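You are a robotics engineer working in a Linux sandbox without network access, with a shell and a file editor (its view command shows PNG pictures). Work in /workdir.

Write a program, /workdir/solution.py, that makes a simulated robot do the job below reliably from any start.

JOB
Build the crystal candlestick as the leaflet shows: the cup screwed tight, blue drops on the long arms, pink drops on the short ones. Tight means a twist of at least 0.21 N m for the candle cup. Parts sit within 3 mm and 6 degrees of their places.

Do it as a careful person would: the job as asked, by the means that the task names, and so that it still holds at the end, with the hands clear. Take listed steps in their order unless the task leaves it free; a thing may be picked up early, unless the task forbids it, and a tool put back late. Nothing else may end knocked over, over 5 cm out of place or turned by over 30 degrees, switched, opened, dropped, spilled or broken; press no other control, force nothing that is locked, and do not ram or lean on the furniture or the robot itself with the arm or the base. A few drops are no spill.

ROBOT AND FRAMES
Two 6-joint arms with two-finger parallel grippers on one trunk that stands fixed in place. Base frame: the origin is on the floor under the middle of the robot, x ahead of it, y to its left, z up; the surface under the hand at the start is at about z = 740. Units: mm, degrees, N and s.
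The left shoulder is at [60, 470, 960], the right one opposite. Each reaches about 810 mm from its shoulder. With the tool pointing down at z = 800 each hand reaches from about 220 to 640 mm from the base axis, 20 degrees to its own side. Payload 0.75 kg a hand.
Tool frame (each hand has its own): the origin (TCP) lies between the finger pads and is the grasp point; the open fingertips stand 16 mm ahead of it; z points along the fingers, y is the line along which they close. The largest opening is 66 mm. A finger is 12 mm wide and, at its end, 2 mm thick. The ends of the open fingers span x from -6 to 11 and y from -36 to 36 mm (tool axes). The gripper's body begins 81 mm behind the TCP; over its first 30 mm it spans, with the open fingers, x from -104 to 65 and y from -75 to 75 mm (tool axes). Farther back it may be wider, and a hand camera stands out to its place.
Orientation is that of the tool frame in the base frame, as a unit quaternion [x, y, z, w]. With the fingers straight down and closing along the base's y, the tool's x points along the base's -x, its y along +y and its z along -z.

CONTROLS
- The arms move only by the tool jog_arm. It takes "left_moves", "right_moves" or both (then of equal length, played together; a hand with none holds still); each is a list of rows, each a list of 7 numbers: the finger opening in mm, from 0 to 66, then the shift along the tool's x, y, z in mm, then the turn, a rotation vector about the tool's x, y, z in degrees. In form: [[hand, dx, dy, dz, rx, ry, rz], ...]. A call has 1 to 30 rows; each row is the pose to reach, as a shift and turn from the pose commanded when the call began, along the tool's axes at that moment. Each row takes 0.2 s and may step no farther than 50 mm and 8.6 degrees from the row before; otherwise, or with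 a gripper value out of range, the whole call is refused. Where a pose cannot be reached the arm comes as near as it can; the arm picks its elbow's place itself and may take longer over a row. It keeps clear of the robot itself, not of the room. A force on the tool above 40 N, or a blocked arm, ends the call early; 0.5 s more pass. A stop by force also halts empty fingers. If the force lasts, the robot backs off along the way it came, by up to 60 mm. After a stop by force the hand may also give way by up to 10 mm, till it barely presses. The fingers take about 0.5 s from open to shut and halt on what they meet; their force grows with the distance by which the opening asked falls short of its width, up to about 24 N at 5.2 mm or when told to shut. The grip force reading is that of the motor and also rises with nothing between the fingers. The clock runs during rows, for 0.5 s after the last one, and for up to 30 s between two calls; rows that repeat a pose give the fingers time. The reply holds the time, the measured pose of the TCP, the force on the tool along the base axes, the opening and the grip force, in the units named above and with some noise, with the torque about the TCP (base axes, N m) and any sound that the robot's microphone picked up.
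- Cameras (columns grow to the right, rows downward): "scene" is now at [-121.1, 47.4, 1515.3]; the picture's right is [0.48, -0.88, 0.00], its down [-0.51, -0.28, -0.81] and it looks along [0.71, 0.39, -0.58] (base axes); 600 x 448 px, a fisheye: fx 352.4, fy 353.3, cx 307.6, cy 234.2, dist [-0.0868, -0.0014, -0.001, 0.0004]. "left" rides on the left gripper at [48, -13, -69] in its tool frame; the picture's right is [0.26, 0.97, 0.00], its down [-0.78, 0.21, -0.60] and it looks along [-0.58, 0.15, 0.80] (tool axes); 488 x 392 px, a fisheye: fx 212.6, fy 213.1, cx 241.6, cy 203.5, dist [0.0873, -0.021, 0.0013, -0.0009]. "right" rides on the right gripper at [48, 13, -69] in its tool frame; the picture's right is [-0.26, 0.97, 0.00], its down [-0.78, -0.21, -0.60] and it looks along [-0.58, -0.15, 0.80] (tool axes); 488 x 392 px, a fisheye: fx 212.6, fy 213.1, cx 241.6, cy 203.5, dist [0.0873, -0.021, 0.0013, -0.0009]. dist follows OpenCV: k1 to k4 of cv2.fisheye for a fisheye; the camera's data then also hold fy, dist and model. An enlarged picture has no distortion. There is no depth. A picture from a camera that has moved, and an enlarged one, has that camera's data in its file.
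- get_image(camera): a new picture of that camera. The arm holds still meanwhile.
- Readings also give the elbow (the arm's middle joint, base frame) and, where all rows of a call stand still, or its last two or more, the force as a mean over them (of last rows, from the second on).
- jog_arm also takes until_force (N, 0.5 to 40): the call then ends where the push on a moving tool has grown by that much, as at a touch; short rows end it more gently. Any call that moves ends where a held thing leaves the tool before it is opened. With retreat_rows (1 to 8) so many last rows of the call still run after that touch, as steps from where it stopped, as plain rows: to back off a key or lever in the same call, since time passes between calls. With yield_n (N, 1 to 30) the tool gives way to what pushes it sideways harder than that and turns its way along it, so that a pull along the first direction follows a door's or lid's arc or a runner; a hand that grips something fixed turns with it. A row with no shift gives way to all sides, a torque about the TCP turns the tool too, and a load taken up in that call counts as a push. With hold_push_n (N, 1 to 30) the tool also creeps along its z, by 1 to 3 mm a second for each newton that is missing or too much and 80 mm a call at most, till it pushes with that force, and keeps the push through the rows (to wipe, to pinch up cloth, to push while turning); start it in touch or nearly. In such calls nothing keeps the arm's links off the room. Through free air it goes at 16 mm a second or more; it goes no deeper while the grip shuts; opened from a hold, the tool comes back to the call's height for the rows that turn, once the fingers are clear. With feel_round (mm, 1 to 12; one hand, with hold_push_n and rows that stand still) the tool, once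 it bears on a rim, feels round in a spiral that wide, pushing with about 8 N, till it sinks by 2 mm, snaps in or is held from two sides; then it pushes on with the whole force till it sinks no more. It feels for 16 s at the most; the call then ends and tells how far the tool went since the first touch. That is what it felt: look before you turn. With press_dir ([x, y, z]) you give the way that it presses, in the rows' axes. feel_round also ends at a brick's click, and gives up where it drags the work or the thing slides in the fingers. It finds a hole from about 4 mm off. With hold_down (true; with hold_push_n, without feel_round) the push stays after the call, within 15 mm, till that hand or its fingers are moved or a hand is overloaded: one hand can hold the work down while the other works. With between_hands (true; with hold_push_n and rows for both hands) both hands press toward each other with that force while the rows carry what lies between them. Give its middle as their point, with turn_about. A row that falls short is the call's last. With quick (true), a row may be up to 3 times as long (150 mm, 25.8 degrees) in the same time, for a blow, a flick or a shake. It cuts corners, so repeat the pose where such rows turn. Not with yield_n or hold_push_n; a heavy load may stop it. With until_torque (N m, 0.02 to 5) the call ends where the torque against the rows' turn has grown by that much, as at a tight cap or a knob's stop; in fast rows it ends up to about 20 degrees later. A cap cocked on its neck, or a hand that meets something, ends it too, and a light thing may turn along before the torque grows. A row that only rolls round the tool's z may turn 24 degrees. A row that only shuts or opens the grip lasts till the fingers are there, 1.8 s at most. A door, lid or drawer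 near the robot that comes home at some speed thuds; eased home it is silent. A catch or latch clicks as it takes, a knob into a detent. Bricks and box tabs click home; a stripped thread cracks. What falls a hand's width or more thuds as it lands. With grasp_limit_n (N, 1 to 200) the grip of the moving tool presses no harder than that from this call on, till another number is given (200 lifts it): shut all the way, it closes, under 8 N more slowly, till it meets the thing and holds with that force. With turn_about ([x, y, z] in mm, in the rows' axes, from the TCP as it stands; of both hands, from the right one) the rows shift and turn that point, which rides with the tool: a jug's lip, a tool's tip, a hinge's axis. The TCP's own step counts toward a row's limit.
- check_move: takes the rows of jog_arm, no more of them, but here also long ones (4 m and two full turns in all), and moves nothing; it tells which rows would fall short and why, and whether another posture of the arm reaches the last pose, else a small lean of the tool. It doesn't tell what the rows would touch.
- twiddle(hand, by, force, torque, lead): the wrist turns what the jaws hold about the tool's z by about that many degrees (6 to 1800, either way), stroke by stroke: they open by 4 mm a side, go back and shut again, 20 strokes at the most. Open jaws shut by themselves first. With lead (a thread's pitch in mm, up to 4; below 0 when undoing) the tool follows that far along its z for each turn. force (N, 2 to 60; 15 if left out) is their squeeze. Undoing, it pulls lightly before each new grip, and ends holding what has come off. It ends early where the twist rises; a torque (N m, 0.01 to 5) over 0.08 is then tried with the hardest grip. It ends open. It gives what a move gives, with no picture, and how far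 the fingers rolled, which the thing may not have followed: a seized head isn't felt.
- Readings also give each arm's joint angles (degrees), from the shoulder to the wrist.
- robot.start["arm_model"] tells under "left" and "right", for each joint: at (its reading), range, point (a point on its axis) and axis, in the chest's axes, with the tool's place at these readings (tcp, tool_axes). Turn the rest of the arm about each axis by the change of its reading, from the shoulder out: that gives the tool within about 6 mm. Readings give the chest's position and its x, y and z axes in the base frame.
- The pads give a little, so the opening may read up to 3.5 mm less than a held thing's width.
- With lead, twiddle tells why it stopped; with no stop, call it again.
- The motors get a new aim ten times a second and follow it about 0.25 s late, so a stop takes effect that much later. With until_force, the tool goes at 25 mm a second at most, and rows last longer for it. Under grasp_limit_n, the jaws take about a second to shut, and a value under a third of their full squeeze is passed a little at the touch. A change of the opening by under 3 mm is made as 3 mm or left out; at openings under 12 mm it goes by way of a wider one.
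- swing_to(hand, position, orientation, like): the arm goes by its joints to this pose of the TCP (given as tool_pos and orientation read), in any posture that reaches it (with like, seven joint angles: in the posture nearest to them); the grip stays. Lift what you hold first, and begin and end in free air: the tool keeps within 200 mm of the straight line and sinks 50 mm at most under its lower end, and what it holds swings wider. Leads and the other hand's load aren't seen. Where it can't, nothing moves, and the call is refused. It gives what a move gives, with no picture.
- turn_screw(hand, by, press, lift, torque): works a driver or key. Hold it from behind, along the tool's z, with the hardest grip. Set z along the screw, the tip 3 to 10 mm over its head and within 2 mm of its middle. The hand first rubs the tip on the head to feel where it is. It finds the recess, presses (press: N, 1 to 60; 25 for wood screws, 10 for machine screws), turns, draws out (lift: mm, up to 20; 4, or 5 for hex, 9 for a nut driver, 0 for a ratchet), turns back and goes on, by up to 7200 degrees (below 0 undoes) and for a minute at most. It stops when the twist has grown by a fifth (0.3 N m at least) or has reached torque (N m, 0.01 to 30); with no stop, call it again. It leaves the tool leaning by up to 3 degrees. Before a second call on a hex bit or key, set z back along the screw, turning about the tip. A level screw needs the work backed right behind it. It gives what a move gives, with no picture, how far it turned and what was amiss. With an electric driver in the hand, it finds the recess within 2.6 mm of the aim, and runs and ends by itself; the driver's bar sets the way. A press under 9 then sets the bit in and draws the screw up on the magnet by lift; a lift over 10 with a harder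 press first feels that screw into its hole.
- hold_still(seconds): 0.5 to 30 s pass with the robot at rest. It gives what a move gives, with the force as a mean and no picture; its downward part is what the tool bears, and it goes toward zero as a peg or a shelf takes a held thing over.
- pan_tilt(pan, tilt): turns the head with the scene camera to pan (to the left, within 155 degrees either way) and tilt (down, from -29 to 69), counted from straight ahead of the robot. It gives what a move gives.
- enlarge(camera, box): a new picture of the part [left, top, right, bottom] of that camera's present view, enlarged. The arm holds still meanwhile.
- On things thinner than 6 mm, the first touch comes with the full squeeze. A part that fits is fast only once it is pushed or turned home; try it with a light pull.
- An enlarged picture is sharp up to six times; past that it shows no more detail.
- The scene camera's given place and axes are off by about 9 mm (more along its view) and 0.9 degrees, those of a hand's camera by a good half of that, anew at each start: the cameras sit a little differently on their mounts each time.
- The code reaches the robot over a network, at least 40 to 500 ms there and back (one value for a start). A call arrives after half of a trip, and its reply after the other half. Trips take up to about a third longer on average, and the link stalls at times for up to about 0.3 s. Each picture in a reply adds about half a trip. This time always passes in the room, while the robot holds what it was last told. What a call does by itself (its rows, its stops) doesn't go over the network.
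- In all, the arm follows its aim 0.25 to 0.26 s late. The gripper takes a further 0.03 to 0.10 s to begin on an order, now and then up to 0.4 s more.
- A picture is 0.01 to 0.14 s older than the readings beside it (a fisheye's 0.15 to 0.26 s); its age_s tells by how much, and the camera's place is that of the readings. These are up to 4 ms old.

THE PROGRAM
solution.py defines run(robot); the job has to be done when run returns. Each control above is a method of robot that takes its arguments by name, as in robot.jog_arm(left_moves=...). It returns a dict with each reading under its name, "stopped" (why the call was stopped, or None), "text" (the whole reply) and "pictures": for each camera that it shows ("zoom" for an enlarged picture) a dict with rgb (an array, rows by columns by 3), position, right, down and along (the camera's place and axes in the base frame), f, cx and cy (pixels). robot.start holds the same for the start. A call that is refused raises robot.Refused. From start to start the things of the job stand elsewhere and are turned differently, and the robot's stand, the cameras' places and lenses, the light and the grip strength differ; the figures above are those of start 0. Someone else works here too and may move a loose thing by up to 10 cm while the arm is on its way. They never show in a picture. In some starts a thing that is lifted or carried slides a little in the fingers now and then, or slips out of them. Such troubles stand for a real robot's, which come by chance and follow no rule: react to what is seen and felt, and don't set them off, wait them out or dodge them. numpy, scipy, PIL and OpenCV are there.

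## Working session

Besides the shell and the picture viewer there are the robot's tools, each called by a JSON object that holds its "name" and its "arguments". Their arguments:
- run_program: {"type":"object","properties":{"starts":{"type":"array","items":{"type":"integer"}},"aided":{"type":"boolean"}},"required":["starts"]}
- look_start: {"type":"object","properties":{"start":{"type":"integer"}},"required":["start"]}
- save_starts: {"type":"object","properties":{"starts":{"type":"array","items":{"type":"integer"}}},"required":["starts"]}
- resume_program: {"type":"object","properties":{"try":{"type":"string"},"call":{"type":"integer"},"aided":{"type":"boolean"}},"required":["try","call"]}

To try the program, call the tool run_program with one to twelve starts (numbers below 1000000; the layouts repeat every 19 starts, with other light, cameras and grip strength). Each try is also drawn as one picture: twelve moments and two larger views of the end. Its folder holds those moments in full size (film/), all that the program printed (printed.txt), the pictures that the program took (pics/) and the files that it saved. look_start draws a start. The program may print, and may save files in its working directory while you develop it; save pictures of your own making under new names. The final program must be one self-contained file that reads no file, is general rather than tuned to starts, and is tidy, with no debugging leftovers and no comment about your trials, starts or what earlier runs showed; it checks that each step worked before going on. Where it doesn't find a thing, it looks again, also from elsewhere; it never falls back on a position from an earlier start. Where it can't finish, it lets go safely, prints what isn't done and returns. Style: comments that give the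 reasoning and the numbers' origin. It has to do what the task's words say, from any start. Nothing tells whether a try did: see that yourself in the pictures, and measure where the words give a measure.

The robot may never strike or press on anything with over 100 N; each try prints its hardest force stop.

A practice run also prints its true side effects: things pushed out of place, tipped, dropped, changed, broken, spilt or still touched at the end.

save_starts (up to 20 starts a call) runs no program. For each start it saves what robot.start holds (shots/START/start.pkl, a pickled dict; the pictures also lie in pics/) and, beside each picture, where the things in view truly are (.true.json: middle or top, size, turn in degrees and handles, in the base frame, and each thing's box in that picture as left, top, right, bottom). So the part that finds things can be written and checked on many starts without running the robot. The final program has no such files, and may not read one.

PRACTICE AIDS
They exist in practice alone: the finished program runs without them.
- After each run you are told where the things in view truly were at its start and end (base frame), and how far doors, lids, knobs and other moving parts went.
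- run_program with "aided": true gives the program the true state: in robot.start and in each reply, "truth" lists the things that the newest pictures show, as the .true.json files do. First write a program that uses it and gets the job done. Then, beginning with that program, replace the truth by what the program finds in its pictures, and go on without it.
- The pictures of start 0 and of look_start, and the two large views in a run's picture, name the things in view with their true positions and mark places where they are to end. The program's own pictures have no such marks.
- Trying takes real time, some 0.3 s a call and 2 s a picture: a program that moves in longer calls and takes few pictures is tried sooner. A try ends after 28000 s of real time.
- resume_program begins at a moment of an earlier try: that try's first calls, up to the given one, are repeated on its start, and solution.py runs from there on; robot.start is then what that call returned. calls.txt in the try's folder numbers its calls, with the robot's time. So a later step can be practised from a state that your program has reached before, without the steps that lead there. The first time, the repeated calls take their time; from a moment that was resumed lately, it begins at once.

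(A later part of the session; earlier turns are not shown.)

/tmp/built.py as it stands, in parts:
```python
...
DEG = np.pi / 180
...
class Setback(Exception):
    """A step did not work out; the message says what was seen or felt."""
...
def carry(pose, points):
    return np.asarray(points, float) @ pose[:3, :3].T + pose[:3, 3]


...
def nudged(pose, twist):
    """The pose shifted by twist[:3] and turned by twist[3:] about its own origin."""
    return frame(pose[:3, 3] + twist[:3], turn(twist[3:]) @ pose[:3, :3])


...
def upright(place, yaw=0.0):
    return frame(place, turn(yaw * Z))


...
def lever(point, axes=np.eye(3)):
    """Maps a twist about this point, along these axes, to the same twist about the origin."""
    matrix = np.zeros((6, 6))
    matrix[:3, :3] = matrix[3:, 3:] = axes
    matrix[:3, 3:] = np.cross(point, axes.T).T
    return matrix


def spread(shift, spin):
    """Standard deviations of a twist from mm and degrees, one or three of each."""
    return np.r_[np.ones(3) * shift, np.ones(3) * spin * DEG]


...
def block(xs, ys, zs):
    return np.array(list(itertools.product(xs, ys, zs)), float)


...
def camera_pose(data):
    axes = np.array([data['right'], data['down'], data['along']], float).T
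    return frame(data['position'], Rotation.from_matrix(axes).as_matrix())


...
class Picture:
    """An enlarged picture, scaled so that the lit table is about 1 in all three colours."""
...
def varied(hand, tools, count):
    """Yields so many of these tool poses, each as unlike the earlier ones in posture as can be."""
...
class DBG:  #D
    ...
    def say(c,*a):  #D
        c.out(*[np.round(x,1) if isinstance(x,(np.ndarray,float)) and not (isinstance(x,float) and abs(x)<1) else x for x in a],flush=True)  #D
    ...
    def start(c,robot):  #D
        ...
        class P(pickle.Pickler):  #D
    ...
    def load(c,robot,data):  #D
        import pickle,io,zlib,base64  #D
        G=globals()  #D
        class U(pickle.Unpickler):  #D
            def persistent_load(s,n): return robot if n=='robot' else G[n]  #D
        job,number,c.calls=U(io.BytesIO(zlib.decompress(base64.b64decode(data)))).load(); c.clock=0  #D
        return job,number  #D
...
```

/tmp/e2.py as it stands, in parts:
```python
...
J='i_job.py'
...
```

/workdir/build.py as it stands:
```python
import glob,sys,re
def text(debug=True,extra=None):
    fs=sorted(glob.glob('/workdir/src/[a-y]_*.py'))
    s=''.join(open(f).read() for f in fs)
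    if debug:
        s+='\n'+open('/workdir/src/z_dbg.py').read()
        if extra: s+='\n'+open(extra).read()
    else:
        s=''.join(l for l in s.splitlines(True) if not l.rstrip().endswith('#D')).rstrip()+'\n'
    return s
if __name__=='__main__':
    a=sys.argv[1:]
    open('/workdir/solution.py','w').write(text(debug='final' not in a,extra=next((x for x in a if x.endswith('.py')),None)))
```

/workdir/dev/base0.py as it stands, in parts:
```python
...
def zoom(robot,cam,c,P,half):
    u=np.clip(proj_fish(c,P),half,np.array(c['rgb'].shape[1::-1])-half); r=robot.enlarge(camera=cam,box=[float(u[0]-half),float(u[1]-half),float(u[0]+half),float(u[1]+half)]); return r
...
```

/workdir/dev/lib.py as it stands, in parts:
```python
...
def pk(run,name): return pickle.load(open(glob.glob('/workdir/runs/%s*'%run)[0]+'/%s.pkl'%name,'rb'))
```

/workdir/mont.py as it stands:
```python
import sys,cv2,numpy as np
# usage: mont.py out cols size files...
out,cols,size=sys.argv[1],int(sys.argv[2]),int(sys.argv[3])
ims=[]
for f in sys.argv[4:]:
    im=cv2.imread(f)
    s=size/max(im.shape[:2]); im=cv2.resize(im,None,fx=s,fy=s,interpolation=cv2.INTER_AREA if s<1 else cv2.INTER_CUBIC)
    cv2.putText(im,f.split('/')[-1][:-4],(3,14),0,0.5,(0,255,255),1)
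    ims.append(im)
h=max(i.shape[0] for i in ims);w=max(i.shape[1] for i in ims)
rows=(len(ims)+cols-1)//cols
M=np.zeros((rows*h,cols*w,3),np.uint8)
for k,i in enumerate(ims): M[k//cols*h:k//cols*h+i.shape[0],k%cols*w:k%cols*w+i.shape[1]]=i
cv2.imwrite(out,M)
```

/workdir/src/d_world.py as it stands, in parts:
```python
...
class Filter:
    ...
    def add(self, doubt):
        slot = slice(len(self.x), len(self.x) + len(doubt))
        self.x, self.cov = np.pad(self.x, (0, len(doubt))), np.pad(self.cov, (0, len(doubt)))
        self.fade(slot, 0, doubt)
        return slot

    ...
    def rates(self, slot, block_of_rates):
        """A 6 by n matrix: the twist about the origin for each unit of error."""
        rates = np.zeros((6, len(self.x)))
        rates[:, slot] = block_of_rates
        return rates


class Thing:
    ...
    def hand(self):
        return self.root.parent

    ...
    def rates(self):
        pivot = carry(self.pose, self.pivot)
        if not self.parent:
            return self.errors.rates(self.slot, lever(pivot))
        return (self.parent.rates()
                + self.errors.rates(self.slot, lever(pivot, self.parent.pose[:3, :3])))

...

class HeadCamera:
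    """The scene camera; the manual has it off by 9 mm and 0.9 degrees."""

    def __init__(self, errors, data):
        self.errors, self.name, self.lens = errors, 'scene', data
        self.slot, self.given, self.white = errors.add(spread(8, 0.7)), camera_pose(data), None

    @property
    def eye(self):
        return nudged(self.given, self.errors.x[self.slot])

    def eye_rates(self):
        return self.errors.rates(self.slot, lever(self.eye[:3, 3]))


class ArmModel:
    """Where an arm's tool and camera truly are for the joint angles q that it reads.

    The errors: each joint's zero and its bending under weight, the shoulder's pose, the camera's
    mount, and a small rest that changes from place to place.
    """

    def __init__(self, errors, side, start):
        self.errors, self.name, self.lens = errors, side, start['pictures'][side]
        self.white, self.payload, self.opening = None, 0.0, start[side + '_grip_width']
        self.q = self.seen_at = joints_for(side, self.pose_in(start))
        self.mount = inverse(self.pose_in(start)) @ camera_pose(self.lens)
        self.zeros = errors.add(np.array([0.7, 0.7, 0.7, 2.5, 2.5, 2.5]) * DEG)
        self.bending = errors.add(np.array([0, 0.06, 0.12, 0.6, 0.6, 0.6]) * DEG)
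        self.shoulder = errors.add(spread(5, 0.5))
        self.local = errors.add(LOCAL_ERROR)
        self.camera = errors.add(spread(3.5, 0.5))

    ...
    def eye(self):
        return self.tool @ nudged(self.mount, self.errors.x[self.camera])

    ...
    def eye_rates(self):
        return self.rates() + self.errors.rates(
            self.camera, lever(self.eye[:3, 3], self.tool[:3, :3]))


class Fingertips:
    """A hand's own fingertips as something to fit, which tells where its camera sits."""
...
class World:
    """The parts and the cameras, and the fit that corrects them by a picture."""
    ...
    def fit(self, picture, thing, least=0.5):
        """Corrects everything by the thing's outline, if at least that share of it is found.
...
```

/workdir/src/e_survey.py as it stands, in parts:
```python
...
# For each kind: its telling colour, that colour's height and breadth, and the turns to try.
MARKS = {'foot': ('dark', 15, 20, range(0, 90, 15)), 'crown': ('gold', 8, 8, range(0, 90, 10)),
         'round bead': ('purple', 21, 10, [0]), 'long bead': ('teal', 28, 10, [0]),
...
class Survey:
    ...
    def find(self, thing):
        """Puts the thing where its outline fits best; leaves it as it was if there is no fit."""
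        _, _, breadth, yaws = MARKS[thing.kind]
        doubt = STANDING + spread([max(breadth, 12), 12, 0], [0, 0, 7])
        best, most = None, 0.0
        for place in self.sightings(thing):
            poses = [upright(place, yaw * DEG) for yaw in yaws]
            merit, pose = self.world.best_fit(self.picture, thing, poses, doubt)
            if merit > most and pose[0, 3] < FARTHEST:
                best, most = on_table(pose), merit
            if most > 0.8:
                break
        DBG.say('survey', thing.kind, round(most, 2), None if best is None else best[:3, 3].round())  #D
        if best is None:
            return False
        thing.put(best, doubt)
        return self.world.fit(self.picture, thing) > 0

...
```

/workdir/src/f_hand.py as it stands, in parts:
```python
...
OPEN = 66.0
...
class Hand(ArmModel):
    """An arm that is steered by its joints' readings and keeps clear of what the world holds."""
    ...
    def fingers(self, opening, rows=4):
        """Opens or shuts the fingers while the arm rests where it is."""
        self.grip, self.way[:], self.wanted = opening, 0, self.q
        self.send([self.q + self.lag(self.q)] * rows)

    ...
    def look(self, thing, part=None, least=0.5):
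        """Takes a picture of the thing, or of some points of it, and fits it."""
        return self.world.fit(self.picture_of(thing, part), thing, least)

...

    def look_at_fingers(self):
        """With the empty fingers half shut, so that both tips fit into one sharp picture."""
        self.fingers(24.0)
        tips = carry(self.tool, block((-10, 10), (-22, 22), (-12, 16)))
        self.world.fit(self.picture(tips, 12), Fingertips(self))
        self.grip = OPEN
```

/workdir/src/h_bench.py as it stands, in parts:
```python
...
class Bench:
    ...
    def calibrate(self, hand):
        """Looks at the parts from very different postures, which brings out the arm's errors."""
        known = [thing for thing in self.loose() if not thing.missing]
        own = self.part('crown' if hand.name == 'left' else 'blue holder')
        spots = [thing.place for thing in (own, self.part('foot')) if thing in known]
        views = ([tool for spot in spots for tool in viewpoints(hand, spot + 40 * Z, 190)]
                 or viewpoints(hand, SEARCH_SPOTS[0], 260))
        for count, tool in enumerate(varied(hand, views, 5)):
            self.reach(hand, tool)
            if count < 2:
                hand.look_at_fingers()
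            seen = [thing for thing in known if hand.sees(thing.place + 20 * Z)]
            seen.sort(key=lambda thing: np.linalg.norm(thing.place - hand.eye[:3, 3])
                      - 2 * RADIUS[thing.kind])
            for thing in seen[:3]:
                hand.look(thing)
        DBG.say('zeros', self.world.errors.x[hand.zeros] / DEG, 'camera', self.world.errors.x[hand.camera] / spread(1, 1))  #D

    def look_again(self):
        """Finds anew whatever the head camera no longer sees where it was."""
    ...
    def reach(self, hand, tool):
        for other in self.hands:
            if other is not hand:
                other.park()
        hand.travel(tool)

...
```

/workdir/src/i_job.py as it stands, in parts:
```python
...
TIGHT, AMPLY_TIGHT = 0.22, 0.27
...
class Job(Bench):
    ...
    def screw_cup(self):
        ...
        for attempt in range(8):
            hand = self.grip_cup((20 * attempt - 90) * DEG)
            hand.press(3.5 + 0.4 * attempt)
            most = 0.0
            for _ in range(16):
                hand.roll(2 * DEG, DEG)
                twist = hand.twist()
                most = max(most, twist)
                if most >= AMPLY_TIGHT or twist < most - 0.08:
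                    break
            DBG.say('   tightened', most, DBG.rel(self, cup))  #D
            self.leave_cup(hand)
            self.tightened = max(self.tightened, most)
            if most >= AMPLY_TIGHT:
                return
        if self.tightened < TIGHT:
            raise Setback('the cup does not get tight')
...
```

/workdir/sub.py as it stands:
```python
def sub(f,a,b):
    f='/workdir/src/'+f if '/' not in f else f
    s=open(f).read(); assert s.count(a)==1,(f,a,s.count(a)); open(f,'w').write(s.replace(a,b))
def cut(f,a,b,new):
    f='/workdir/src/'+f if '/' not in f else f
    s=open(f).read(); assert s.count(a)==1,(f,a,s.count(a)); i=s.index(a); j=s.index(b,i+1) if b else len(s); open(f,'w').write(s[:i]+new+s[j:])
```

```bash
cd /workdir && python3 rep.py 028 130; grep -n "zeros\|fingers n\|take \|width\|SETB\|settled" runs/028_start13/log.txt | cut -c1-170 | head -50
```

```text
028_start0 | tight 0.21 0.00 0.27 | strokes 5 | turns 75 90 60 90 90 | off 9 -11 (7) | seat 8 | aims 5 | dev 0.1 0.1 1.5 1.5 -1.7 0.3 1.3 1.3 tilt<=4 yaw<=2 | rej {'long bead': 2}
           call {} STOP: stopped in row 8 (left hand): the held thing left the tool; the commanded pose is now the measured one F [-2.5
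     == call 175 t 285 SETBACK put on the crown the left arm was stopped: stopped in row 8 (left hand): the held thing left the tool; t
028_start4 | tight 0.31 | strokes 6 | turns 105 90 45 90 | off 9 (7) | seat 11 | aims 5 | dev -0.6 -1.0 0.4 -0.2 0.5 0.6 0.4 0.0 tilt<=3 yaw<=1 | rej {}
028_start10 | tight 0.28 | strokes 5 | turns 60 75 75 90 90 90 | off -9 (6) | seat 9 | aims 5 | dev -1.7 -1.7 -1.7 -0.9 -0.7 0.6 0.1 0.9 tilt<=3 yaw<=1 | rej {'long bead': 1}
028_start12 | tight 0.20 0.28 | strokes 5 | turns 60 180 105 90 | off  (5) | seat 10 | aims 5 | dev 0.0 -0.4 1.4 -0.9 -0.5 -0.2 0.7 -0.2 tilt<=4 yaw<=0 | rej {'cup': 1}
028_start13 | tight  | strokes 0 | turns  | off  (0) | seat 0 | aims 2 | rej {'foot': 1, 'long bead': 5}
           call {} STOP: stopped in row 4 (left hand): the held thing left the tool; the commanded pose is now the measured one F [0.5,
     == call 96 t 164 SETBACK stand the foot within reach the fingers shut to 0 mm on the foot
     == call 185 t 296 SETBACK put on the crown the fingers shut to 0 mm on the crown
     == call 199 t 318 SETBACK put on the crown the fingers shut to 0 mm on the crown
     == call 213 t 341 SETBACK put on the crown the fingers shut to 0 mm on the crown
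     == call 227 t 363 SETBACK put on the crown the fingers shut to 0 mm on the crown
     == call 241 t 385 SETBACK put on the crown the fingers shut to 0 mm on the crown
028_start14 | tight 0.27 | strokes 5 | turns 30 90 75 60 90 | off  (8) | seat 8 | aims 5 | dev -1.7 -0.3 -0.3 0.2 0.1 -0.8 0.1 1.1 tilt<=3 yaw<=1 | rej {}
028_start15 | tight 0.28 | strokes 5 | turns 105 90 75 90 45 | off 8 (9) | seat 9 | aims 5 | dev -0.2 -1.2 2.4 1.1 -0.1 1.2 1.2 1.2 tilt<=4 yaw<=2 | rej {'candle': 1}
028_start18 | tight 0.28 | strokes 5 | turns 90 90 45 90 | off  (8) | seat 9 | aims 5 | dev -0.7 -0.7 -0.7 0.3 -0.7 -0.7 -1.3 0.1 tilt<=3 yaw<=1 | rej {}
16:   fit#1 left fingers n173 found 0.72 col 0.75 mah 20.0  [  4.8 -13.4  -0.2  -0.2   0.9  -0.5] 
19:   fit#4 left fingers n165 found 0.65 col 0.71 mah 0.4  [ 0.1 -0.   0.2 -0.1 -0.  -0.1] 
28:zeros [-0.2 -2.3  0.9 -3.1  1.5  1.5] camera [-13.1  -0.8  -4.2   0.2  -0.    0.7]
29:   fit#13 right fingers n177 found 0.97 col 0.98 mah 0.9  [-1.9  1.7  2.2 -0.1 -0.1  0.1] 
33:   fit#17 right fingers n139 found 0.93 col 1.00 mah 0.1  [-0.  -0.   0.2 -0.1  0.  -0. ] 
46:zeros [ 0.1 -0.1  0.1  2.5 -1.3  4.7] camera [ 1.9  2.5 -1.   0.   0.2 -0.1]
50:== call 52 t 71 take long bead left tilt 0.0
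55:      settled 0 [-0.8 -0.7  0.3  0.1 -0.  -0. ]
56:   width 33.0
68:== call 70 t 108 take cup right tilt 8.537736462515939e-07
72:      settled 0 [-0.6  0.6 -0.6  0.1  0.1 -0.3]
73:   width 29.7
77:== call 87 t 145 take foot left tilt 10.0
81:      settled 1 [ 0.7  0.7  0.4  0.1 -0.2  0. ]
83:   width 0.0
84:== call 96 t 164 SETBACK stand the foot within reach the fingers shut to 0 mm on the foot
92:== call 104 t 176 take foot left tilt 10.0
96:      settled 1 [ 0.1  1.  -0.9  0.  -0.2 -0.3]
97:   width 8.4
102:== call 120 t 203 take round bead left tilt 20.0
106:      settled 0 [ 0.5  0.   1.4 -0.6 -0.3  0.2]
107:   width 43.7
114:      settled 2 [-0.  -0.5 -0.1 -0.1 -0.  -0.1]
122:== call 149 t 246 take long bead left tilt 0.0
126:      settled 0 [-0.1  0.6 -0.2  0.3  0.1 -0.1]
127:   width 32.8
134:      settled 1 [-0.5 -0.1 -0.2 -0.   0.  -0.3]
142:== call 178 t 285 take crown left tilt 0.0
146:      settled 0 [ 0.1 -0.3 -1.   0.2  0.2  0.2]
147:   width 0.0
148:== call 185 t 296 SETBACK put on the crown the fingers shut to 0 mm on the crown
155:== call 192 t 307 take crown left tilt 0.0
159:      settled 0 [ 0.   0.6 -1.3  0.   0.2 -0.2]
160:   width 0.0
161:== call 199 t 318 SETBACK put on the crown the fingers shut to 0 mm on the crown
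168:== call 206 t 330 take crown left tilt 0.0
172:      settled 0 [ 0.8  0.4  0.5 -0.2  0.3  0.3]
173:   width 0.0
174:== call 213 t 341 SETBACK put on the crown the fingers shut to 0 mm on the crown
181:== call 220 t 352 take crown left tilt 0.0
185:      settled 0 [ 0.1 -0.3  1.4 -0.  -0.   0.2]
186:   width 0.0
187:== call 227 t 363 SETBACK put on the crown the fingers shut to 0 mm on the crown
194:== call 234 t 374 take crown left tilt 0.0
198:      settled 0 [ 0.2  0.3  0.6  0.1 -0.1  0.2]
199:   width 0.0
200:== call 241 t 385 SETBACK put on the crown the fingers shut to 0 mm on the crown
```

```bash
cd /workdir && python3 mont.py /tmp/m.png 3 488 runs/028_start13/f001.jpg runs/028_start13/f004.jpg runs/028_start13/f013.jpg && echo ok; grep -h "fingers n" runs/02[368]*/log.txt | awk '{print $6,$8,$10,$11,$12,$13,$14}' | sort -n | head -12
```

```text
ok
0.60 1.00 2.3 [-0.1 -0.1 1.1 0.1
0.65 0.71 0.4 [ 0.1 -0. 0.2
0.71 1.00 2.1 [-0.1 -0.1 1.1 0.1
0.72 0.75 20.0 [ 4.8 -13.4 -0.2
0.72 1.00 3.2 [ 3.4 2.8 2.
0.77 1.00 0.3 [-0. 0. -0.4 -0.
0.79 1.00 0.3 [-0. 0.1 -0.2 0.
0.79 1.00 2.4 [-0.1 0.5 4.6 0.4
0.81 0.99 2.8 [-5.3 -2.2 -1.2 0.2
0.81 1.00 2.5 [ 2.4 -2.1 4.2
0.81 1.00 6.5 [-2.7 0.2 -8.1 -0.2
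0.82 0.99 3.3 [-1.9 1. -2.5 0.6
```

View /tmp/m.png

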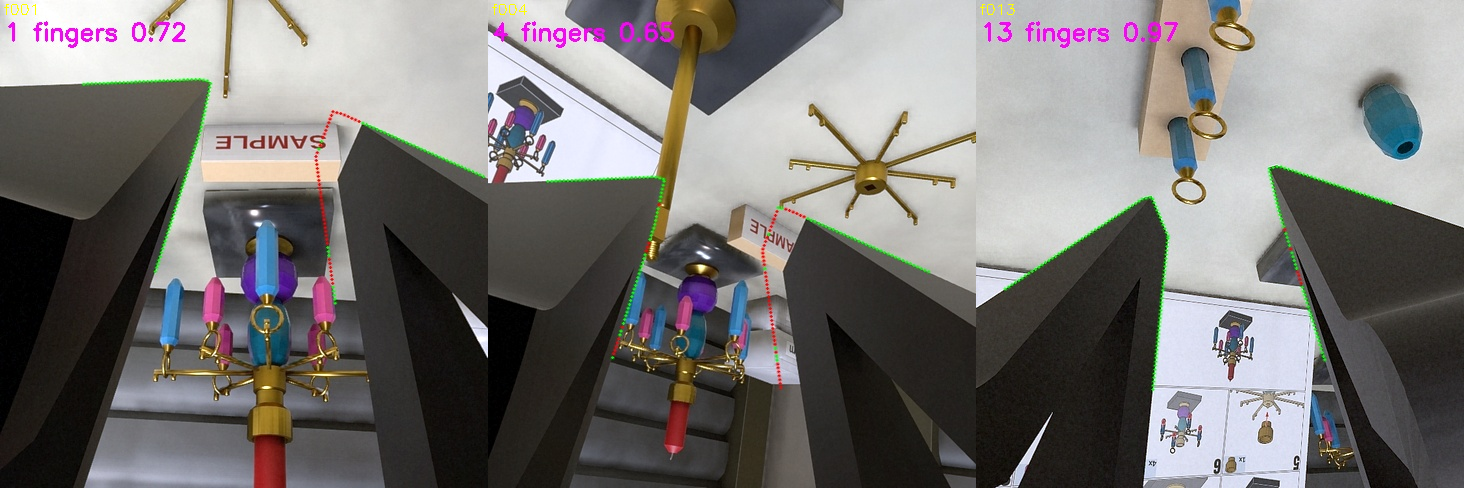

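```bash
cd /workdir && ls runs/028_start13/pics | head -30; cat dev/over.py; python3 - <<'E'
exec(open('/workdir/dev/lib.py').read())
F=pk('028_start13','fits')
for f in F[:5]: print(f['n'],f['pic'],f['kind'],f['w'],f['white'])
E
grep -h "^zeros" runs/02[2-8]*/log.txt | sed 's/.*camera//' | sort -u | head -70 | tr '\n' ' '
```

```text
000_left.json
000_left.png
000_right.json
000_right.png
000_scene.json
000_scene.png
002_scene.json
002_scene.png
005_zoom.json
005_zoom.png
006_zoom.json
006_zoom.png
010_left.json
010_left.png
011_zoom.json
011_zoom.png
012_zoom.json
012_zoom.png
013_zoom.json
013_zoom.png
017_zoom.json
017_zoom.png
018_zoom.json
018_zoom.png
019_zoom.json
019_zoom.png
022_zoom.json
022_zoom.png
023_zoom.json
023_zoom.png
# over.py RUN crownfit dropfit : ring close-up with the model drawn
import sys; sys.path.insert(0,'/workdir/dev')
from lib import *
run=sys.argv[1]; F={f['n']:f for f in pk(run,'fits')}; out=[]
P=sorted(glob.glob('/workdir/runs/%s/pics/*zoom.png'%run),key=lambda p:int(p.split('/')[-1].split('_')[0]))
for n in map(int,sys.argv[2:]):
    g,f=F[n-1],F[n]; p=P[f['pic']-1-(F[max(F)]['pic']>len(P))*0]; im=cv2.imread(p); J=json.load(open(p[:-4]+'.json')); S=3
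    big=cv2.resize((255*(im/255*1.5).clip(0,1)**.7).astype(np.uint8),None,fx=S,fy=S,interpolation=cv2.INTER_CUBIC)
    def px(V,c): c=carry(V,c); return (np.array([J['cx'],J['cy']])+J['f']*c[:,:2]/np.maximum(c[:,2:],5)+.5)*S-.5
    for fit,col in((g,(0,255,0)),(f,(0,0,255))):
        for p in SHAPES[fit['kind']]: cv2.polylines(big,[cv2.convexHull(px(inverse(f['eye'])@fit['pose'],p.corners).round().astype(np.int32))],True,col,1,cv2.LINE_AA)
    c=px(inverse(f['eye'])@f['pose'],[[0,0,DROP_HEIGHT[f['kind']]-15]])[0].astype(int); big=np.pad(big,((400,400),(400,400),(0,0)))
    out.append(big[c[1]+100:c[1]+700,c[0]+130:c[0]+670])
cv2.imwrite('/tmp/m.png',np.hstack(out))
1 3 fingers 24.1 [1.1  1.   0.81]
2 4 crown 24.1 [1.1  1.   0.81]
3 5 foot 24.1 [1.1  1.   0.81]
4 6 fingers 23.8 [1.1  1.   0.81]
5 7 foot 23.8 [1.1  1.   0.81]
 [  5.9   3.3 -12.9   0.5  -0.1   0.1]  [  6.    3.2 -13.3   0.4  -0.    0.1]  [ 0.1  2.1  0.4  0.2  0.1 -0.1]  [ 0.7 -0.1 -4.4  0.2 -0.1  0.1]  [ 0.7 -0.1 -4.6  0.2 -0.1  0.1]  [ 1.  -1.4 -5.3  0.3  0.4  0.4]  [ 1.  -3.4  0.6  0.1  0.3  0. ]  [ 1.1 -3.3  0.6  0.2  0.3  0.1]  [ 1.9  2.5 -1.   0.   0.2 -0.1]  [ 1.9 -0.5  5.7 -0.1 -0.2  0.3]  [ 1.9 -0.6  5.6 -0.2 -0.2  0.2]  [ 2.1 -3.8 -0.5  0.5  0.3 -0.3]  [ 2.1 -4.  -0.4  0.5  0.3 -0.4]  [ 2.7  0.9 -4.3 -0.2 -0.1  0.1]  [ 2.7 -0.7  8.1  0.2  0.3  0.3]  [ 2.9 -0.1 -2.3  0.1  0.1 -0.3]  [ 3.3 -2.6 -0.6 -0.3 -0.1  0.1]  [ 3.5 -0.1 -5.1 -0.6 -0.4  0.4]  [ 3.6 -1.  -3.  -0.1 -0.5 -0.2]  [ 6.1  2.8 -5.7  0.2  0.4  0.1]  [ 6.2  2.7 -5.8  0.1  0.4  0.1]  [ 8.  -5.5 -8.  -0.2  0.1  0.1]  [ 8.1 -5.4 -8.5 -0.2  0.2  0.1]  [ 9.7  2.8 -7.9  0.3  0.3 -0.1]  [-0.   1.1  2.8 -0.4 -0.8 -0.1]  [-0.   1.2  2.7 -0.5 -0.8 -0.1]  [-0.   1.3  3.4  0.2  0.5 -0.3]  [-0.   2.1  0.6  0.1  0.1 -0.1]  [-0.3  0.3 -0.1 -0.6 -0.2 -0.1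]  [-0.4  0.4  0.  -0.6 -0.2 -0. ]  [-13.1  -0.8  -4.2   0.2  -0.    0.7]  [-2.  -2.4  2.4 -0.6 -0.2  0.3]  [-2.3  0.  -7.6  0.3 -0.5 -0.3]  [-2.3 -5.1 -4.5  0.5  0.1 -0.4]  [-2.4  0.1 -7.7  0.3 -0.4 -0.3]  [-3.3  2.5 -0.2 -0.2  0.1  0.1]  [-3.6  4.7 -0.   0.1 -0.2  0.1]  [-3.6  4.9 -0.4  0.1 -0.1  0.2]  [-4.7 -0.7  1.7  0.9  0.4 -0.2]  [-4.8  1.5 -4.9  0.2 -0.1  0.1]  [-4.8 -2.5  2.4 -0.3  0.5 -0.4]  [-4.8 -2.7  2.5 -0.4  0.5 -0.4]  [-5.2  1.3  6.2 -0.3  0.1  0.2]  [-5.2  1.3  6.2 -0.4  0.1  0.2]  [-6.  -1.5  1.8  0.3  0.5 -0.2]  [-6.6 -6.3  0.   0.  -0.4 -0.2]  [-6.6 -6.3  0.1 -0.  -0.5 -0.2]  [-7.  -5.7 -2.8 -0.3 -0.2  0. ]  [-7.  -5.8 -2.8 -0.4 -0.3 -0. ]  [7.2 6.  2.3 0.1 0.  0.2]  [7.3 6.  2.1 0.1 0.  0.1] 
```

```bash
cd /workdir && cat > /tmp/e.py <<'E'
from sub import *
sub('d_world.py',"        self.camera = errors.add(spread(3.5, 0.5))","        self.camera = errors.add(spread([3.5, 3.5, 7], 0.5))      # most along its view")
sub('d_world.py',"return self.tool @ nudged(self.mount, self.errors.x[self.camera])","return self.tool @ self.mount @ nudged(np.eye(4), self.errors.x[self.camera])")
sub('d_world.py',"""        return self.rates() + self.errors.rates(
            self.camera, lever(self.eye[:3, 3], self.tool[:3, :3]))""","""        eye = self.eye
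        return self.rates() + self.errors.rates(self.camera, lever(eye[:3, 3], eye[:3, :3]))""")
cut('d_world.py',"class HeadCamera","class ArmModel",'''class HeadCamera:
    """The scene camera; the manual has it off by 9 mm, more along its view, and by 0.9 degrees."""

    def __init__(self, errors, data):
        self.errors, self.name, self.lens, self.white = errors, 'scene', data, None
        self.slot, self.given = errors.add(spread([7, 7, 13], 0.7)), camera_pose(data)

    @property
    def eye(self):
        return self.given @ nudged(np.eye(4), self.errors.x[self.slot])

    def eye_rates(self):
        eye = self.eye
        return self.errors.rates(self.slot, lever(eye[:3, 3], eye[:3, :3]))


''')
cut('f_hand.py',"    def look_at_fingers",None,'''    def look_at_fingers(self):
        """With the empty fingers half shut, so that both tips fit into one sharp picture."""
        self.fingers(24.0)
        picture = self.picture(carry(self.tool, block((-10, 10), (-22, 22), (-12, 16))), 12)
        self.grip = OPEN
        return self.fit_fingers(picture)

    def fit_fingers(self, picture):
        """From a wrong distance one finger alone may fit, so several are tried; all rests on this
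        fit, so it only counts if three quarters of the outline are found."""
        errors, along = self.errors, self.camera.start + 2
        x, cov = errors.x, errors.cov
        trials = [(0.75, x, cov)]
        for sigmas in (0, -1, 1, -2, 2):
            errors.x, errors.cov = x.copy(), cov
            errors.x[along] += sigmas * np.sqrt(cov[along, along])
            merit = self.world.fit(picture, Fingertips(self)) - 0.02 * abs(sigmas)
            trials.append((merit, errors.x, errors.cov))
        _, errors.x, errors.cov = max(trials, key=lambda trial: trial[0])
        return errors.x is not x


''')
cut('h_bench.py',"        for count, tool in enumerate(varied(hand, views, 5)):","            seen = [thing for","""        finger_fits = 0
        for tool in varied(hand, views, 5):
            self.reach(hand, tool)
            if finger_fits < 2:
                finger_fits += hand.look_at_fingers()
""")
sub('h_bench.py',"""                hand.look(thing)
        DBG.say('zeros'""","""                hand.look(thing)
        if not finger_fits:
            raise Setback(f'the {hand.name} camera does not make out its fingers')
        DBG.say('zeros'""")
E
python3 /tmp/e.py; cat > dev/fing.py <<'E'
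import sys
exec(open('/workdir/dev/lib.py').read())
S=pickle.load(open('/workdir/shots/0/start.pkl','rb'))
class R: start=S
DBG.quiet=2
for d in sorted(glob.glob('/workdir/runs/%s*'%sys.argv[1])):
    F=pickle.load(open(d+'/fits.pkl','rb')); P=sorted(glob.glob(d+'/pics/*zoom.png'),key=lambda p:int(p.split('/')[-1].split('_')[0])); seen=set()
    for f in F:
        if f['kind']!='fingers' or f['pic'] in seen: continue
        seen.add(f['pic'])
        W=World(); h=Hand(R,W,f['cam']); W.arms={f['cam']:h}; h.opening=f['w']; p=P[f['pic']-1]; J=json.load(open(p[:-4]+'.json')); J['rgb']=cv2.imread(p)[...,::-1]
        pic=Picture(h,J,f['white']); m=[]; fit=W.fit
        def g(*a): m.append(fit(*a)); return m[-1]
        W.fit=g; ok=h.fit_fingers(pic)
        print(d[14:],f['cam'][0],ok,np.round(m,2),(W.errors.x[h.camera]/spread(1,1))[:3].round(1))
E
python3 dev/fing.py 028
```

```text
028_start0 l True [0.95 0.95 0.95 0.95 0.95] [-3.  -2.  -0.2]
028_start0 l True [0.96 0.96 0.95 0.95 0.95] [-3.  -1.9 -0.7]
028_start0 r True [0.91 0.92 0.91 0.91 0.6 ] [ -7.1  -0.3 -10.6]
028_start0 r True [0.99 0.99 0.99 0.99 0.61] [ -7.1  -0.1 -11.4]
028_start10 l True [0.99 0.99 0.99 0.6  0.99] [-7.2  4.2  3.8]
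028_start10 l True [0.94 0.94 0.95 0.   0.94] [-7.2  4.3  3.6]
028_start10 r True [0.82 0.82 0.82 0.   0.81] [2.4 0.3 8. ]
028_start10 r True [0.91 0.9  0.91 0.31 0.91] [2.4 0.2 8.1]
028_start12 l True [0.92 0.93 0.92 0.92 0.92] [-1.1  1.4 -4.7]
028_start12 l True [0.85 0.85 0.84 0.85 0.84] [-0.7  1.4 -5.5]
028_start12 r True [0.92 0.92 0.92 0.93 0.9 ] [ 3.2 -8.8 -3.8]
028_start12 r False [0.65 0.63 0.67 0.64 0.57] [0. 0. 0.]
028_start13 l True [0.54 0.53 0.93 0.   0.93] [-7.3  4.7 18.1]
028_start13 l True [0.   0.   0.   0.48 0.91] [-7.2  4.7 18.3]
028_start13 r True [0.95 0.95 0.95 0.94 0.95] [ 3.  -1.5 -2.4]
028_start13 r True [0.88 0.88 0.88 0.88 0.89] [ 2.9 -1.4 -2.5]
028_start14 l True [0.95 0.95 0.95 0.   0.95] [-5.   2.4  4.1]
028_start14 l True [0.84 0.84 0.83 0.84 0.83] [-4.9  2.4  4. ]
028_start14 r True [0.95 0.95 0.95 0.27 0.95] [0.4 3.1 4.8]
028_start14 r True [0.96 0.96 0.96 0.   0.96] [0.5 3.  4.9]
028_start15 l True [0.92 0.92 0.92 0.92 0.92] [-2.1 -1.4 -2.2]
028_start15 l True [0.78 0.78 0.78 0.78 0.77] [-2.  -1.5 -1.7]
028_start15 r True [0.99 0.98 0.99 0.98 0.98] [-2.  -6.9  4.3]
028_start15 r True [0.93 0.94 0.93 0.94 0.93] [-2.  -6.8  4.2]
028_start18 l True [0.98 0.98 0.99 0.3  0.98] [-4.5  0.4  3.8]
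028_start18 l True [0.9  0.9  0.91 0.9  0.91] [-4.3  0.4  3.8]
028_start18 r True [0.92 0.91 0.92 0.91 0.93] [  1.9   2.6 -12.6]
028_start18 r True [0.98 0.98 0.98 0.98 0.98] [  1.9   2.6 -12.6]
028_start4 l True [0.86 0.86 0.86 0.85 0.86] [ 0.6 -5.5  3.2]
028_start4 l True [0.98 0.99 0.98 0.98 0.98] [ 0.5 -5.5  3.3]
028_start4 r True [0.93 0.94 0.93 0.95 0.94] [ 1.2 -1.7 -9. ]
028_start4 r True [0.84 0.84 0.84 0.84 0.84] [ 1.4 -1.9 -8.5]
```

```bash
cd /workdir && python3 - <<'E'
from sub import *
sub('d_world.py',"spread([3.5, 3.5, 7], 0.5)","spread([4, 4, 8], 0.5)")
sub('d_world.py',"spread([7, 7, 13], 0.7)","spread([7, 7, 14], 0.8)")
sub('f_hand.py',"for sigmas in (0, -1, 1, -2, 2):","for sigmas in range(-3, 4):")
E
awk '/MARK put on the crown/{c++} c>=1' runs/028_start0/log.txt | head -42 | cut -c1-190; grep -n "tightened\|twist" runs/028_start0/log.txt | cut -c1-150
```

```text
== call 164 t 262 MARK put on the crown None
== call 164 t 262 take crown left tilt 0.0
   fit#73 left crown n633 found 0.76 col 0.91 mah 1.2  [ 0.9 -0.3  1.  -0.2  0.1 -0.1]  err [ 1.  -2.5 -0. ] yaw 0 tilt 0/0
   fit#74 left crown n572 found 0.84 col 0.97 mah 0.9  [ 0.3 -0.1  0.3 -0.1 -0.  -0.1]  err [ 1.  -2.3 -0. ] yaw 0 tilt 0/0
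   fit#75 left crown n540 found 0.89 col 0.98 mah 1.3  [ 0.1 -0.3  0.3 -0.  -0.   0. ]  err [ 1.  -2.2 -0. ] yaw 0 tilt 0/0
      settled 1 [-1.1 -0.1 -0.7  0.1 -0.1 -0. ]
   width 21.6
== call 174 t 282 bring crown
      call {} STOP: stopped in row 8 (left hand): the held thing left the tool; the commanded pose is now the measured one F [-2.5, 0.7, -0.4] T [-0.02, -0.27, -0.01] []
== call 175 t 285 SETBACK put on the crown the left arm was stopped: stopped in row 8 (left hand): the held thing left the tool; the commanded pose is now the measured one
   fit#76 scene foot n105 found 0.97 col 0.89 mah 1.1  [ 1.1  0.5 -8.6  0.1  0.3  0.3]  err [-1.  -5.  -0.5] yaw -0 tilt 0/0
   fit#77 scene cup n28 found 1.00 col 1.00 mah 0.2  [ 1.3  0.1 -0.3 -0.  -0.2 -0.2]  err [ 0.5 -5.   0.5] yaw -23 tilt 0/0
   fit#78 scene blue holder n45 found 0.96 col 0.99 mah 0.5  [ 1.1 -0.2  9.1  0.1 -0.2 -0.1] 
   fit#79 scene pink holder n33 found 0.94 col 1.00 mah 0.0  [ 0.3  0.  -0.4 -0.  -0.1 -0.1] 
survey crown 0.61 [501. 296. 740.]
== call 182 t 294 MARK put on the crown None
== call 182 t 294 take crown left tilt 0.0
   fit#80 left crown n660 found 0.79 col 0.93 mah 0.6  [ 0.5 -0.6  0.2 -0.1  0.2 -0. ]  err [ 0.1 -3.5 -0. ] yaw 0 tilt 0/0
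   fit#81 left crown n564 found 0.77 col 0.99 mah 1.5  [ 0.3  0.1  0.7 -0.  -0.   0. ]  err [ 0.3 -3.5 -0. ] yaw 0 tilt 0/0
   fit#82 left crown n414 found 0.85 col 0.96 mah 0.2  [ 0.  -0.   0.3  0.  -0.  -0.1]  err [ 0.4 -3.4 -0. ] yaw 0 tilt 0/0
      settled 0 [ 0.8  0.1  1.7 -0.1  0.1  0.1]
   width 22.1
== call 190 t 311 bring crown
   fit#83 left crown n361 found 0.85 col 0.91 mah 0.2  [-0.1  0.1  0.2 -0.2 -0.3  0.1]  err [-0.4 -4.2 -0.3] yaw 0 tilt 0/0
   fit#84 left foot n223 found 0.97 col 0.93 mah 0.7  [ 0.8 -0.2  1.3  0.   0.  -0.3]  err [ 0.1 -4.7 -0.5] yaw -0 tilt 0/0
   fit#85 left foot n127 found 0.79 col 0.84 mah 1.5  [ 0.1  0.1 -1.   0.1  0.  -0. ]  err [-0.  -4.6 -0.5] yaw -0 tilt 0/0
   fit#86 left crown n363 found 0.86 col 0.91 mah 0.0  [-0. -0.  0.  0. -0. -0.]  err [-0.4 -4.8 -0.1] yaw 0 tilt 0/0
   fit#87 left foot n236 found 0.99 col 0.82 mah 2.2  [-0.  -0.   1.5 -0.1  0.  -0.1]  err [ 0.1 -4.7 -0.5] yaw -0 tilt 0/0
      settled 1 [ 0.3  0.5 -0.3 -0.4 -0.2 -0.1]
== call 200 t 326 MARK over crown None
   down to 146.0 is at [ -1.1   0.3 144.5] [1.3, -2.6, 2.8] TRUE [-1.  0.] z 145.0 yaw 90 tilt 0/0 foot [363.0, 72.0] 15
   down to 133.0 is at [ -0.8   0.1 132.7] [1.2, -1.4, 3.1] TRUE [0. 0.] z 134.0 yaw 90 tilt 0/0 foot [363.0, 72.0] 15
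   down to 130.0 is at [ -0.1  -0.  129.3] [6.0, -7.4, 10.1] TRUE [0. 0.] z 130.0 yaw 90 tilt 0/0 foot [363.0, 72.0] 15
   fit#88 left crown n589 found 0.86 col 0.86 mah 0.9  [-0.1 -0.6  0.2 -0.2 -0.   0.3]  err [-0.3 -4.4 -0. ] yaw -0 tilt 0/0
   fit#89 left crown n667 found 0.87 col 0.89 mah 0.7  [ 0.  -0.2  0.5 -0.2  0.1  0. ]  err [-0.3 -4.4 -0.1] yaw -0 tilt 0/0
== call 211 t 337 MARK put on the cup None
== call 211 t 337 take cup right tilt 20.0
   fit#90 right cup n204 found 0.92 col 0.93 mah 0.3  [ 0.5  0.5 -0.7 -0.1  0.1 -0. ]  err [ 0.7 -4.7  0.5] yaw -23 tilt 0/0
   fit#91 right cup n266 found 0.95 col 0.96 mah 0.6  [ 0.1  0.3 -0.6 -0.1 -0.2  0.3]  err [ 0.6 -4.7  0.5] yaw -23 tilt 0/0
   fit#92 right cup n268 found 0.95 col 0.99 mah 1.6  [-0.3 -0.1 -0.4 -0.1  0.   0.1]  err [ 0.5 -4.8  0.5] yaw -23 tilt 0/0
      settled 0 [-0.4  0.3  0.4  0.2 -0.  -0.2]
   width 28.3
199:      twist lag 0.180 read 0.17 [-0.3, -0.4, 9.0] 30.2 23.7
200:      twist lag 0.250 read 0.22 [-2.9, 3.7, 7.0] 30.2 23.9
201:      twist lag 0.247 read 0.23 [-2.0, 0.8, 7.8] 30.2 24.1
202:      twist lag 0.267 read 0.25 [1.1, -4.0, 9.9] 30.2 23.8
203:      twist lag 0.226 read 0.22 [-0.2, -1.1, 7.5] 30.4 24.4
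204:      twist lag 0.230 read 0.20 [-3.0, 2.3, 6.1] 30.4 24.1
205:      twist lag 0.209 read 0.18 [-0.2, 0.1, 6.2] 30.4 23.9
206:      twist lag 0.132 read 0.10 [0.5, -1.7, 8.0] 30.4 23.9
207:   tightened 0.21119859858901058 TRUE [0. 0.] z 145.5 yaw -79 tilt 0/0 foot [363.0, 73.0] 15
211:      twist lag 0.050 read -0.03 [0.5, -0.8, 8.6] 29.8 24.1
212:      twist lag -0.028 read -0.05 [-2.7, 2.6, 6.6] 29.4 24.0
213:   tightened 0.0 TRUE [0. 0.] z 145.5 yaw -79 tilt 0/0 foot [363.0, 73.0] 15
217:      twist lag 0.267 read 0.27 [4.9, -7.8, 13.9] 28.6 23.7
218:      twist lag 0.335 read 0.30 [3.5, -3.8, 12.6] 28.6 24.3
219:   tightened 0.27389267714999754 TRUE [0. 0.] z 145.5 yaw -82 tilt 0/0 foot [363.0, 73.0] 15
282:      twist lag -0.004 read 0.02 [1.6, -1.8, -10.3] 30.0 24.2
337:      twist lag 0.002 read -0.04 [1.9, -2.6, -10.9] 30.2 23.7
409:      twist lag 0.038 read 0.01 [3.7, -5.8, -9.4] 28.3 20.4
454:      twist lag 0.077 read 0.04 [-1.3, 4.5, -12.5] 28.3 24.0
499:      twist lag 0.062 read -0.01 [1.3, -1.9, -11.3] 28.1 24.2
```

```bash
cd /workdir && python3 - <<'E'
from sub import *
sub('e_survey.py',"('dark', 15, 20, range(0, 90, 15)), 'crown': ('gold', 8, 8, range(0, 90, 10)),","('dark', 15, 20, range(-45, 45, 15)), 'crown': ('gold', 8, 8, range(-45, 45, 10)),")
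sub('e_survey.py',"poses = [upright(place, yaw * DEG) for yaw in yaws]","poses = [upright(place, thing.yaw + yaw * DEG) for yaw in yaws]")
sub('i_job.py',"if most >= AMPLY_TIGHT or twist < most - 0.08:","if most >= AMPLY_TIGHT or (most > 0.1 and twist < most - 0.08):")
E
cat dev/moved.py; grep -h SETBACK runs/02[0-8]*/log.txt | cut -c1-140 | grep -v "round bead aside\|shut to 0" | head -30; python3 build.py
```

```text
exec(open('/workdir/dev/lib.py').read())
# things that jumped on the table between fits without having been held
for d in sorted(glob.glob('/workdir/runs/%s*'%sys.argv[1])):
    last={}; held=set(); out=[]
    for f in pickle.load(open(d+'/fits.pkl','rb')):
        if f['held']: held.add(f['kind'])
        hs=[u for u in f['truth'] or [] if u['name']=='drop holder']
        for u in f['truth'] or []:
            k=KIND.get(u['name'])
            if k in(None,'blue','pink') or k in held: continue
            if k=='holder':
                if 'H' not in last and len(hs)==2: last['H']=[np.array(h['centre']) for h in hs]
                if 'H' in last and min(np.linalg.norm(c-u['centre']) for c in last['H'])>6: out.append((f['n'],'holder',u['centre'])); last['H'].append(np.array(u['centre']))
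                continue
            c=np.array(u['centre'])
            if k in last and np.linalg.norm(c-last[k][0])>4 and abs(c[2]-last[k][0][2])<3: out.append((f['n'],f['kind'],'->',k,(c-last[k][0])[:2],wrapped(u['yaw']-last[k][1],360)))
            last[k]=c,u['yaw']
    print(d[14:],*out)
== call 168 t 333 SETBACK the cup is not where it was
== call 505 t 767 SETBACK the pink drop is not seen on its hook
== call 134 t 217 SETBACK no place to set the long bead aside
== call 137 t 225 SETBACK no place to set the long bead aside
== call 139 t 225 SETBACK no place to set the long bead aside
== call 568 t 1124 SETBACK the candle does not sit in the fingers as it should
== call 423 t 807 SETBACK the pink does not sit in the fingers as it should
== call 175 t 271 SETBACK the crown is not where it was
== call 440 t 703 SETBACK the blue drop is not seen on its hook
== call 407 t 692 SETBACK screw the cup tight the cup does not get tight
== call 467 t 864 SETBACK hang pink drop 1 the pink drop has to be taken anew
== call 494 t 913 SETBACK hang pink drop 1 the pink drop has to be taken anew
== call 186 t 258 SETBACK put on the long bead the long bead does not go into its place
== call 198 t 271 SETBACK clear the hands row 1 steps farther than a row can; nothing moved
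== call 198 t 271 SETBACK clear the hands row 1 steps farther than a row can; nothing moved
== call 198 t 271 SETBACK clear the hands row 1 steps farther than a row can; nothing moved
== call 110 t 177 SETBACK put on the round bead the foot is not where it was
== call 456 t 703 SETBACK hang blue drop 2 the blue drop is not where it was
== call 466 t 721 SETBACK hang blue drop 2 the blue drop is not where it was
== call 475 t 737 SETBACK hang blue drop 2 the blue drop is not where it was
== call 484 t 752 SETBACK hang blue drop 2 the blue drop is not where it was
== call 152 t 252 SETBACK put on the crown the crown is not where it was
== call 135 t 259 SETBACK put on the crown the crown is not where it was
== call 175 t 285 SETBACK put on the crown the left arm was stopped: stopped in row 8 (left hand): the held thing left the tool; the command
```

{"name": "run_program", "arguments": {"starts": [13], "aided": true}}

```text
start 13: the program ran to its end; ended at 1179 s after 812 calls; force stops 0; side effects: none; picture: runs/029_start13/film.png
truly, at the start (base frame, mm): candlestick foot middle [581.0, 199.0, 817.0], turned -84.0 degrees; round stem bead middle [334.0, 233.0, 761.0], turned 8.0 degrees; long stem bead middle [431.0, 123.0, 768.0], turned 53.0 degrees; hook crown middle [582.0, 385.0, 748.0], turned -90.0 degrees; candle middle [428.0, 258.0, 775.0], turned 46.0 degrees; long prism drop middle [361.0, -38.0, 789.0], turned 16.0 degrees; long prism drop middle [405.0, -26.0, 789.0], turned 16.0 degrees; long prism drop middle [450.0, -13.0, 789.0], turned 16.0 degrees; long prism drop middle [494.0, -1.0, 789.0], turned 16.0 degrees; short prism drop middle [349.0, -144.0, 778.0], turned -17.0 degrees; short prism drop middle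 [393.0, -157.0, 778.0], turned -17.0 degrees; short prism drop middle [437.0, -171.0, 778.0], turned -17.0 degrees; short prism drop middle [481.0, -184.0, 778.0], turned -17.0 degrees; candle cup middle [287.0, 38.0, 755.0], turned -36.0 degrees; drop holder middle [415.0, -164.0, 753.0], turned -107.0 degrees; drop holder middle [427.0, -20.0, 753.0], turned -74.0 degrees
truly, at the end (base frame, mm): candlestick foot middle [318.0, 111.0, 817.0], turned 130.0 degrees; round stem bead middle [317.0, 111.0, 793.0], turned 150.0 degrees; long stem bead middle [318.0, 112.0, 842.0], turned -67.0 degrees; hook crown middle [318.0, 111.0, 878.0], turned 129.0 degrees; candle middle [318.0, 111.0, 934.0], turned 24.0 degrees; long prism drop middle [268.0, 170.0, 834.0], turned -51.0 degrees; long prism drop middle [366.0, 53.0, 834.0], turned 130.0 degrees; long prism drop middle [261.0, 63.0, 834.0], turned 39.0 degrees; long prism drop middle [377.0, 160.0, 834.0], turned -142.0 degrees; short prism drop middle [323.0, 165.0, 845.0], turned -96.0 degrees; short prism drop middle [264.0, 116.0, 845.0], turned -6.0 degrees; short prism drop middle [313.0, 57.0, 845.0], turned 84.0 degrees; candle cup middle [318.0, 111.0, 901.0], turned 59.0 degrees
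The candlestick is built; the cup took 0.31 N m.
```

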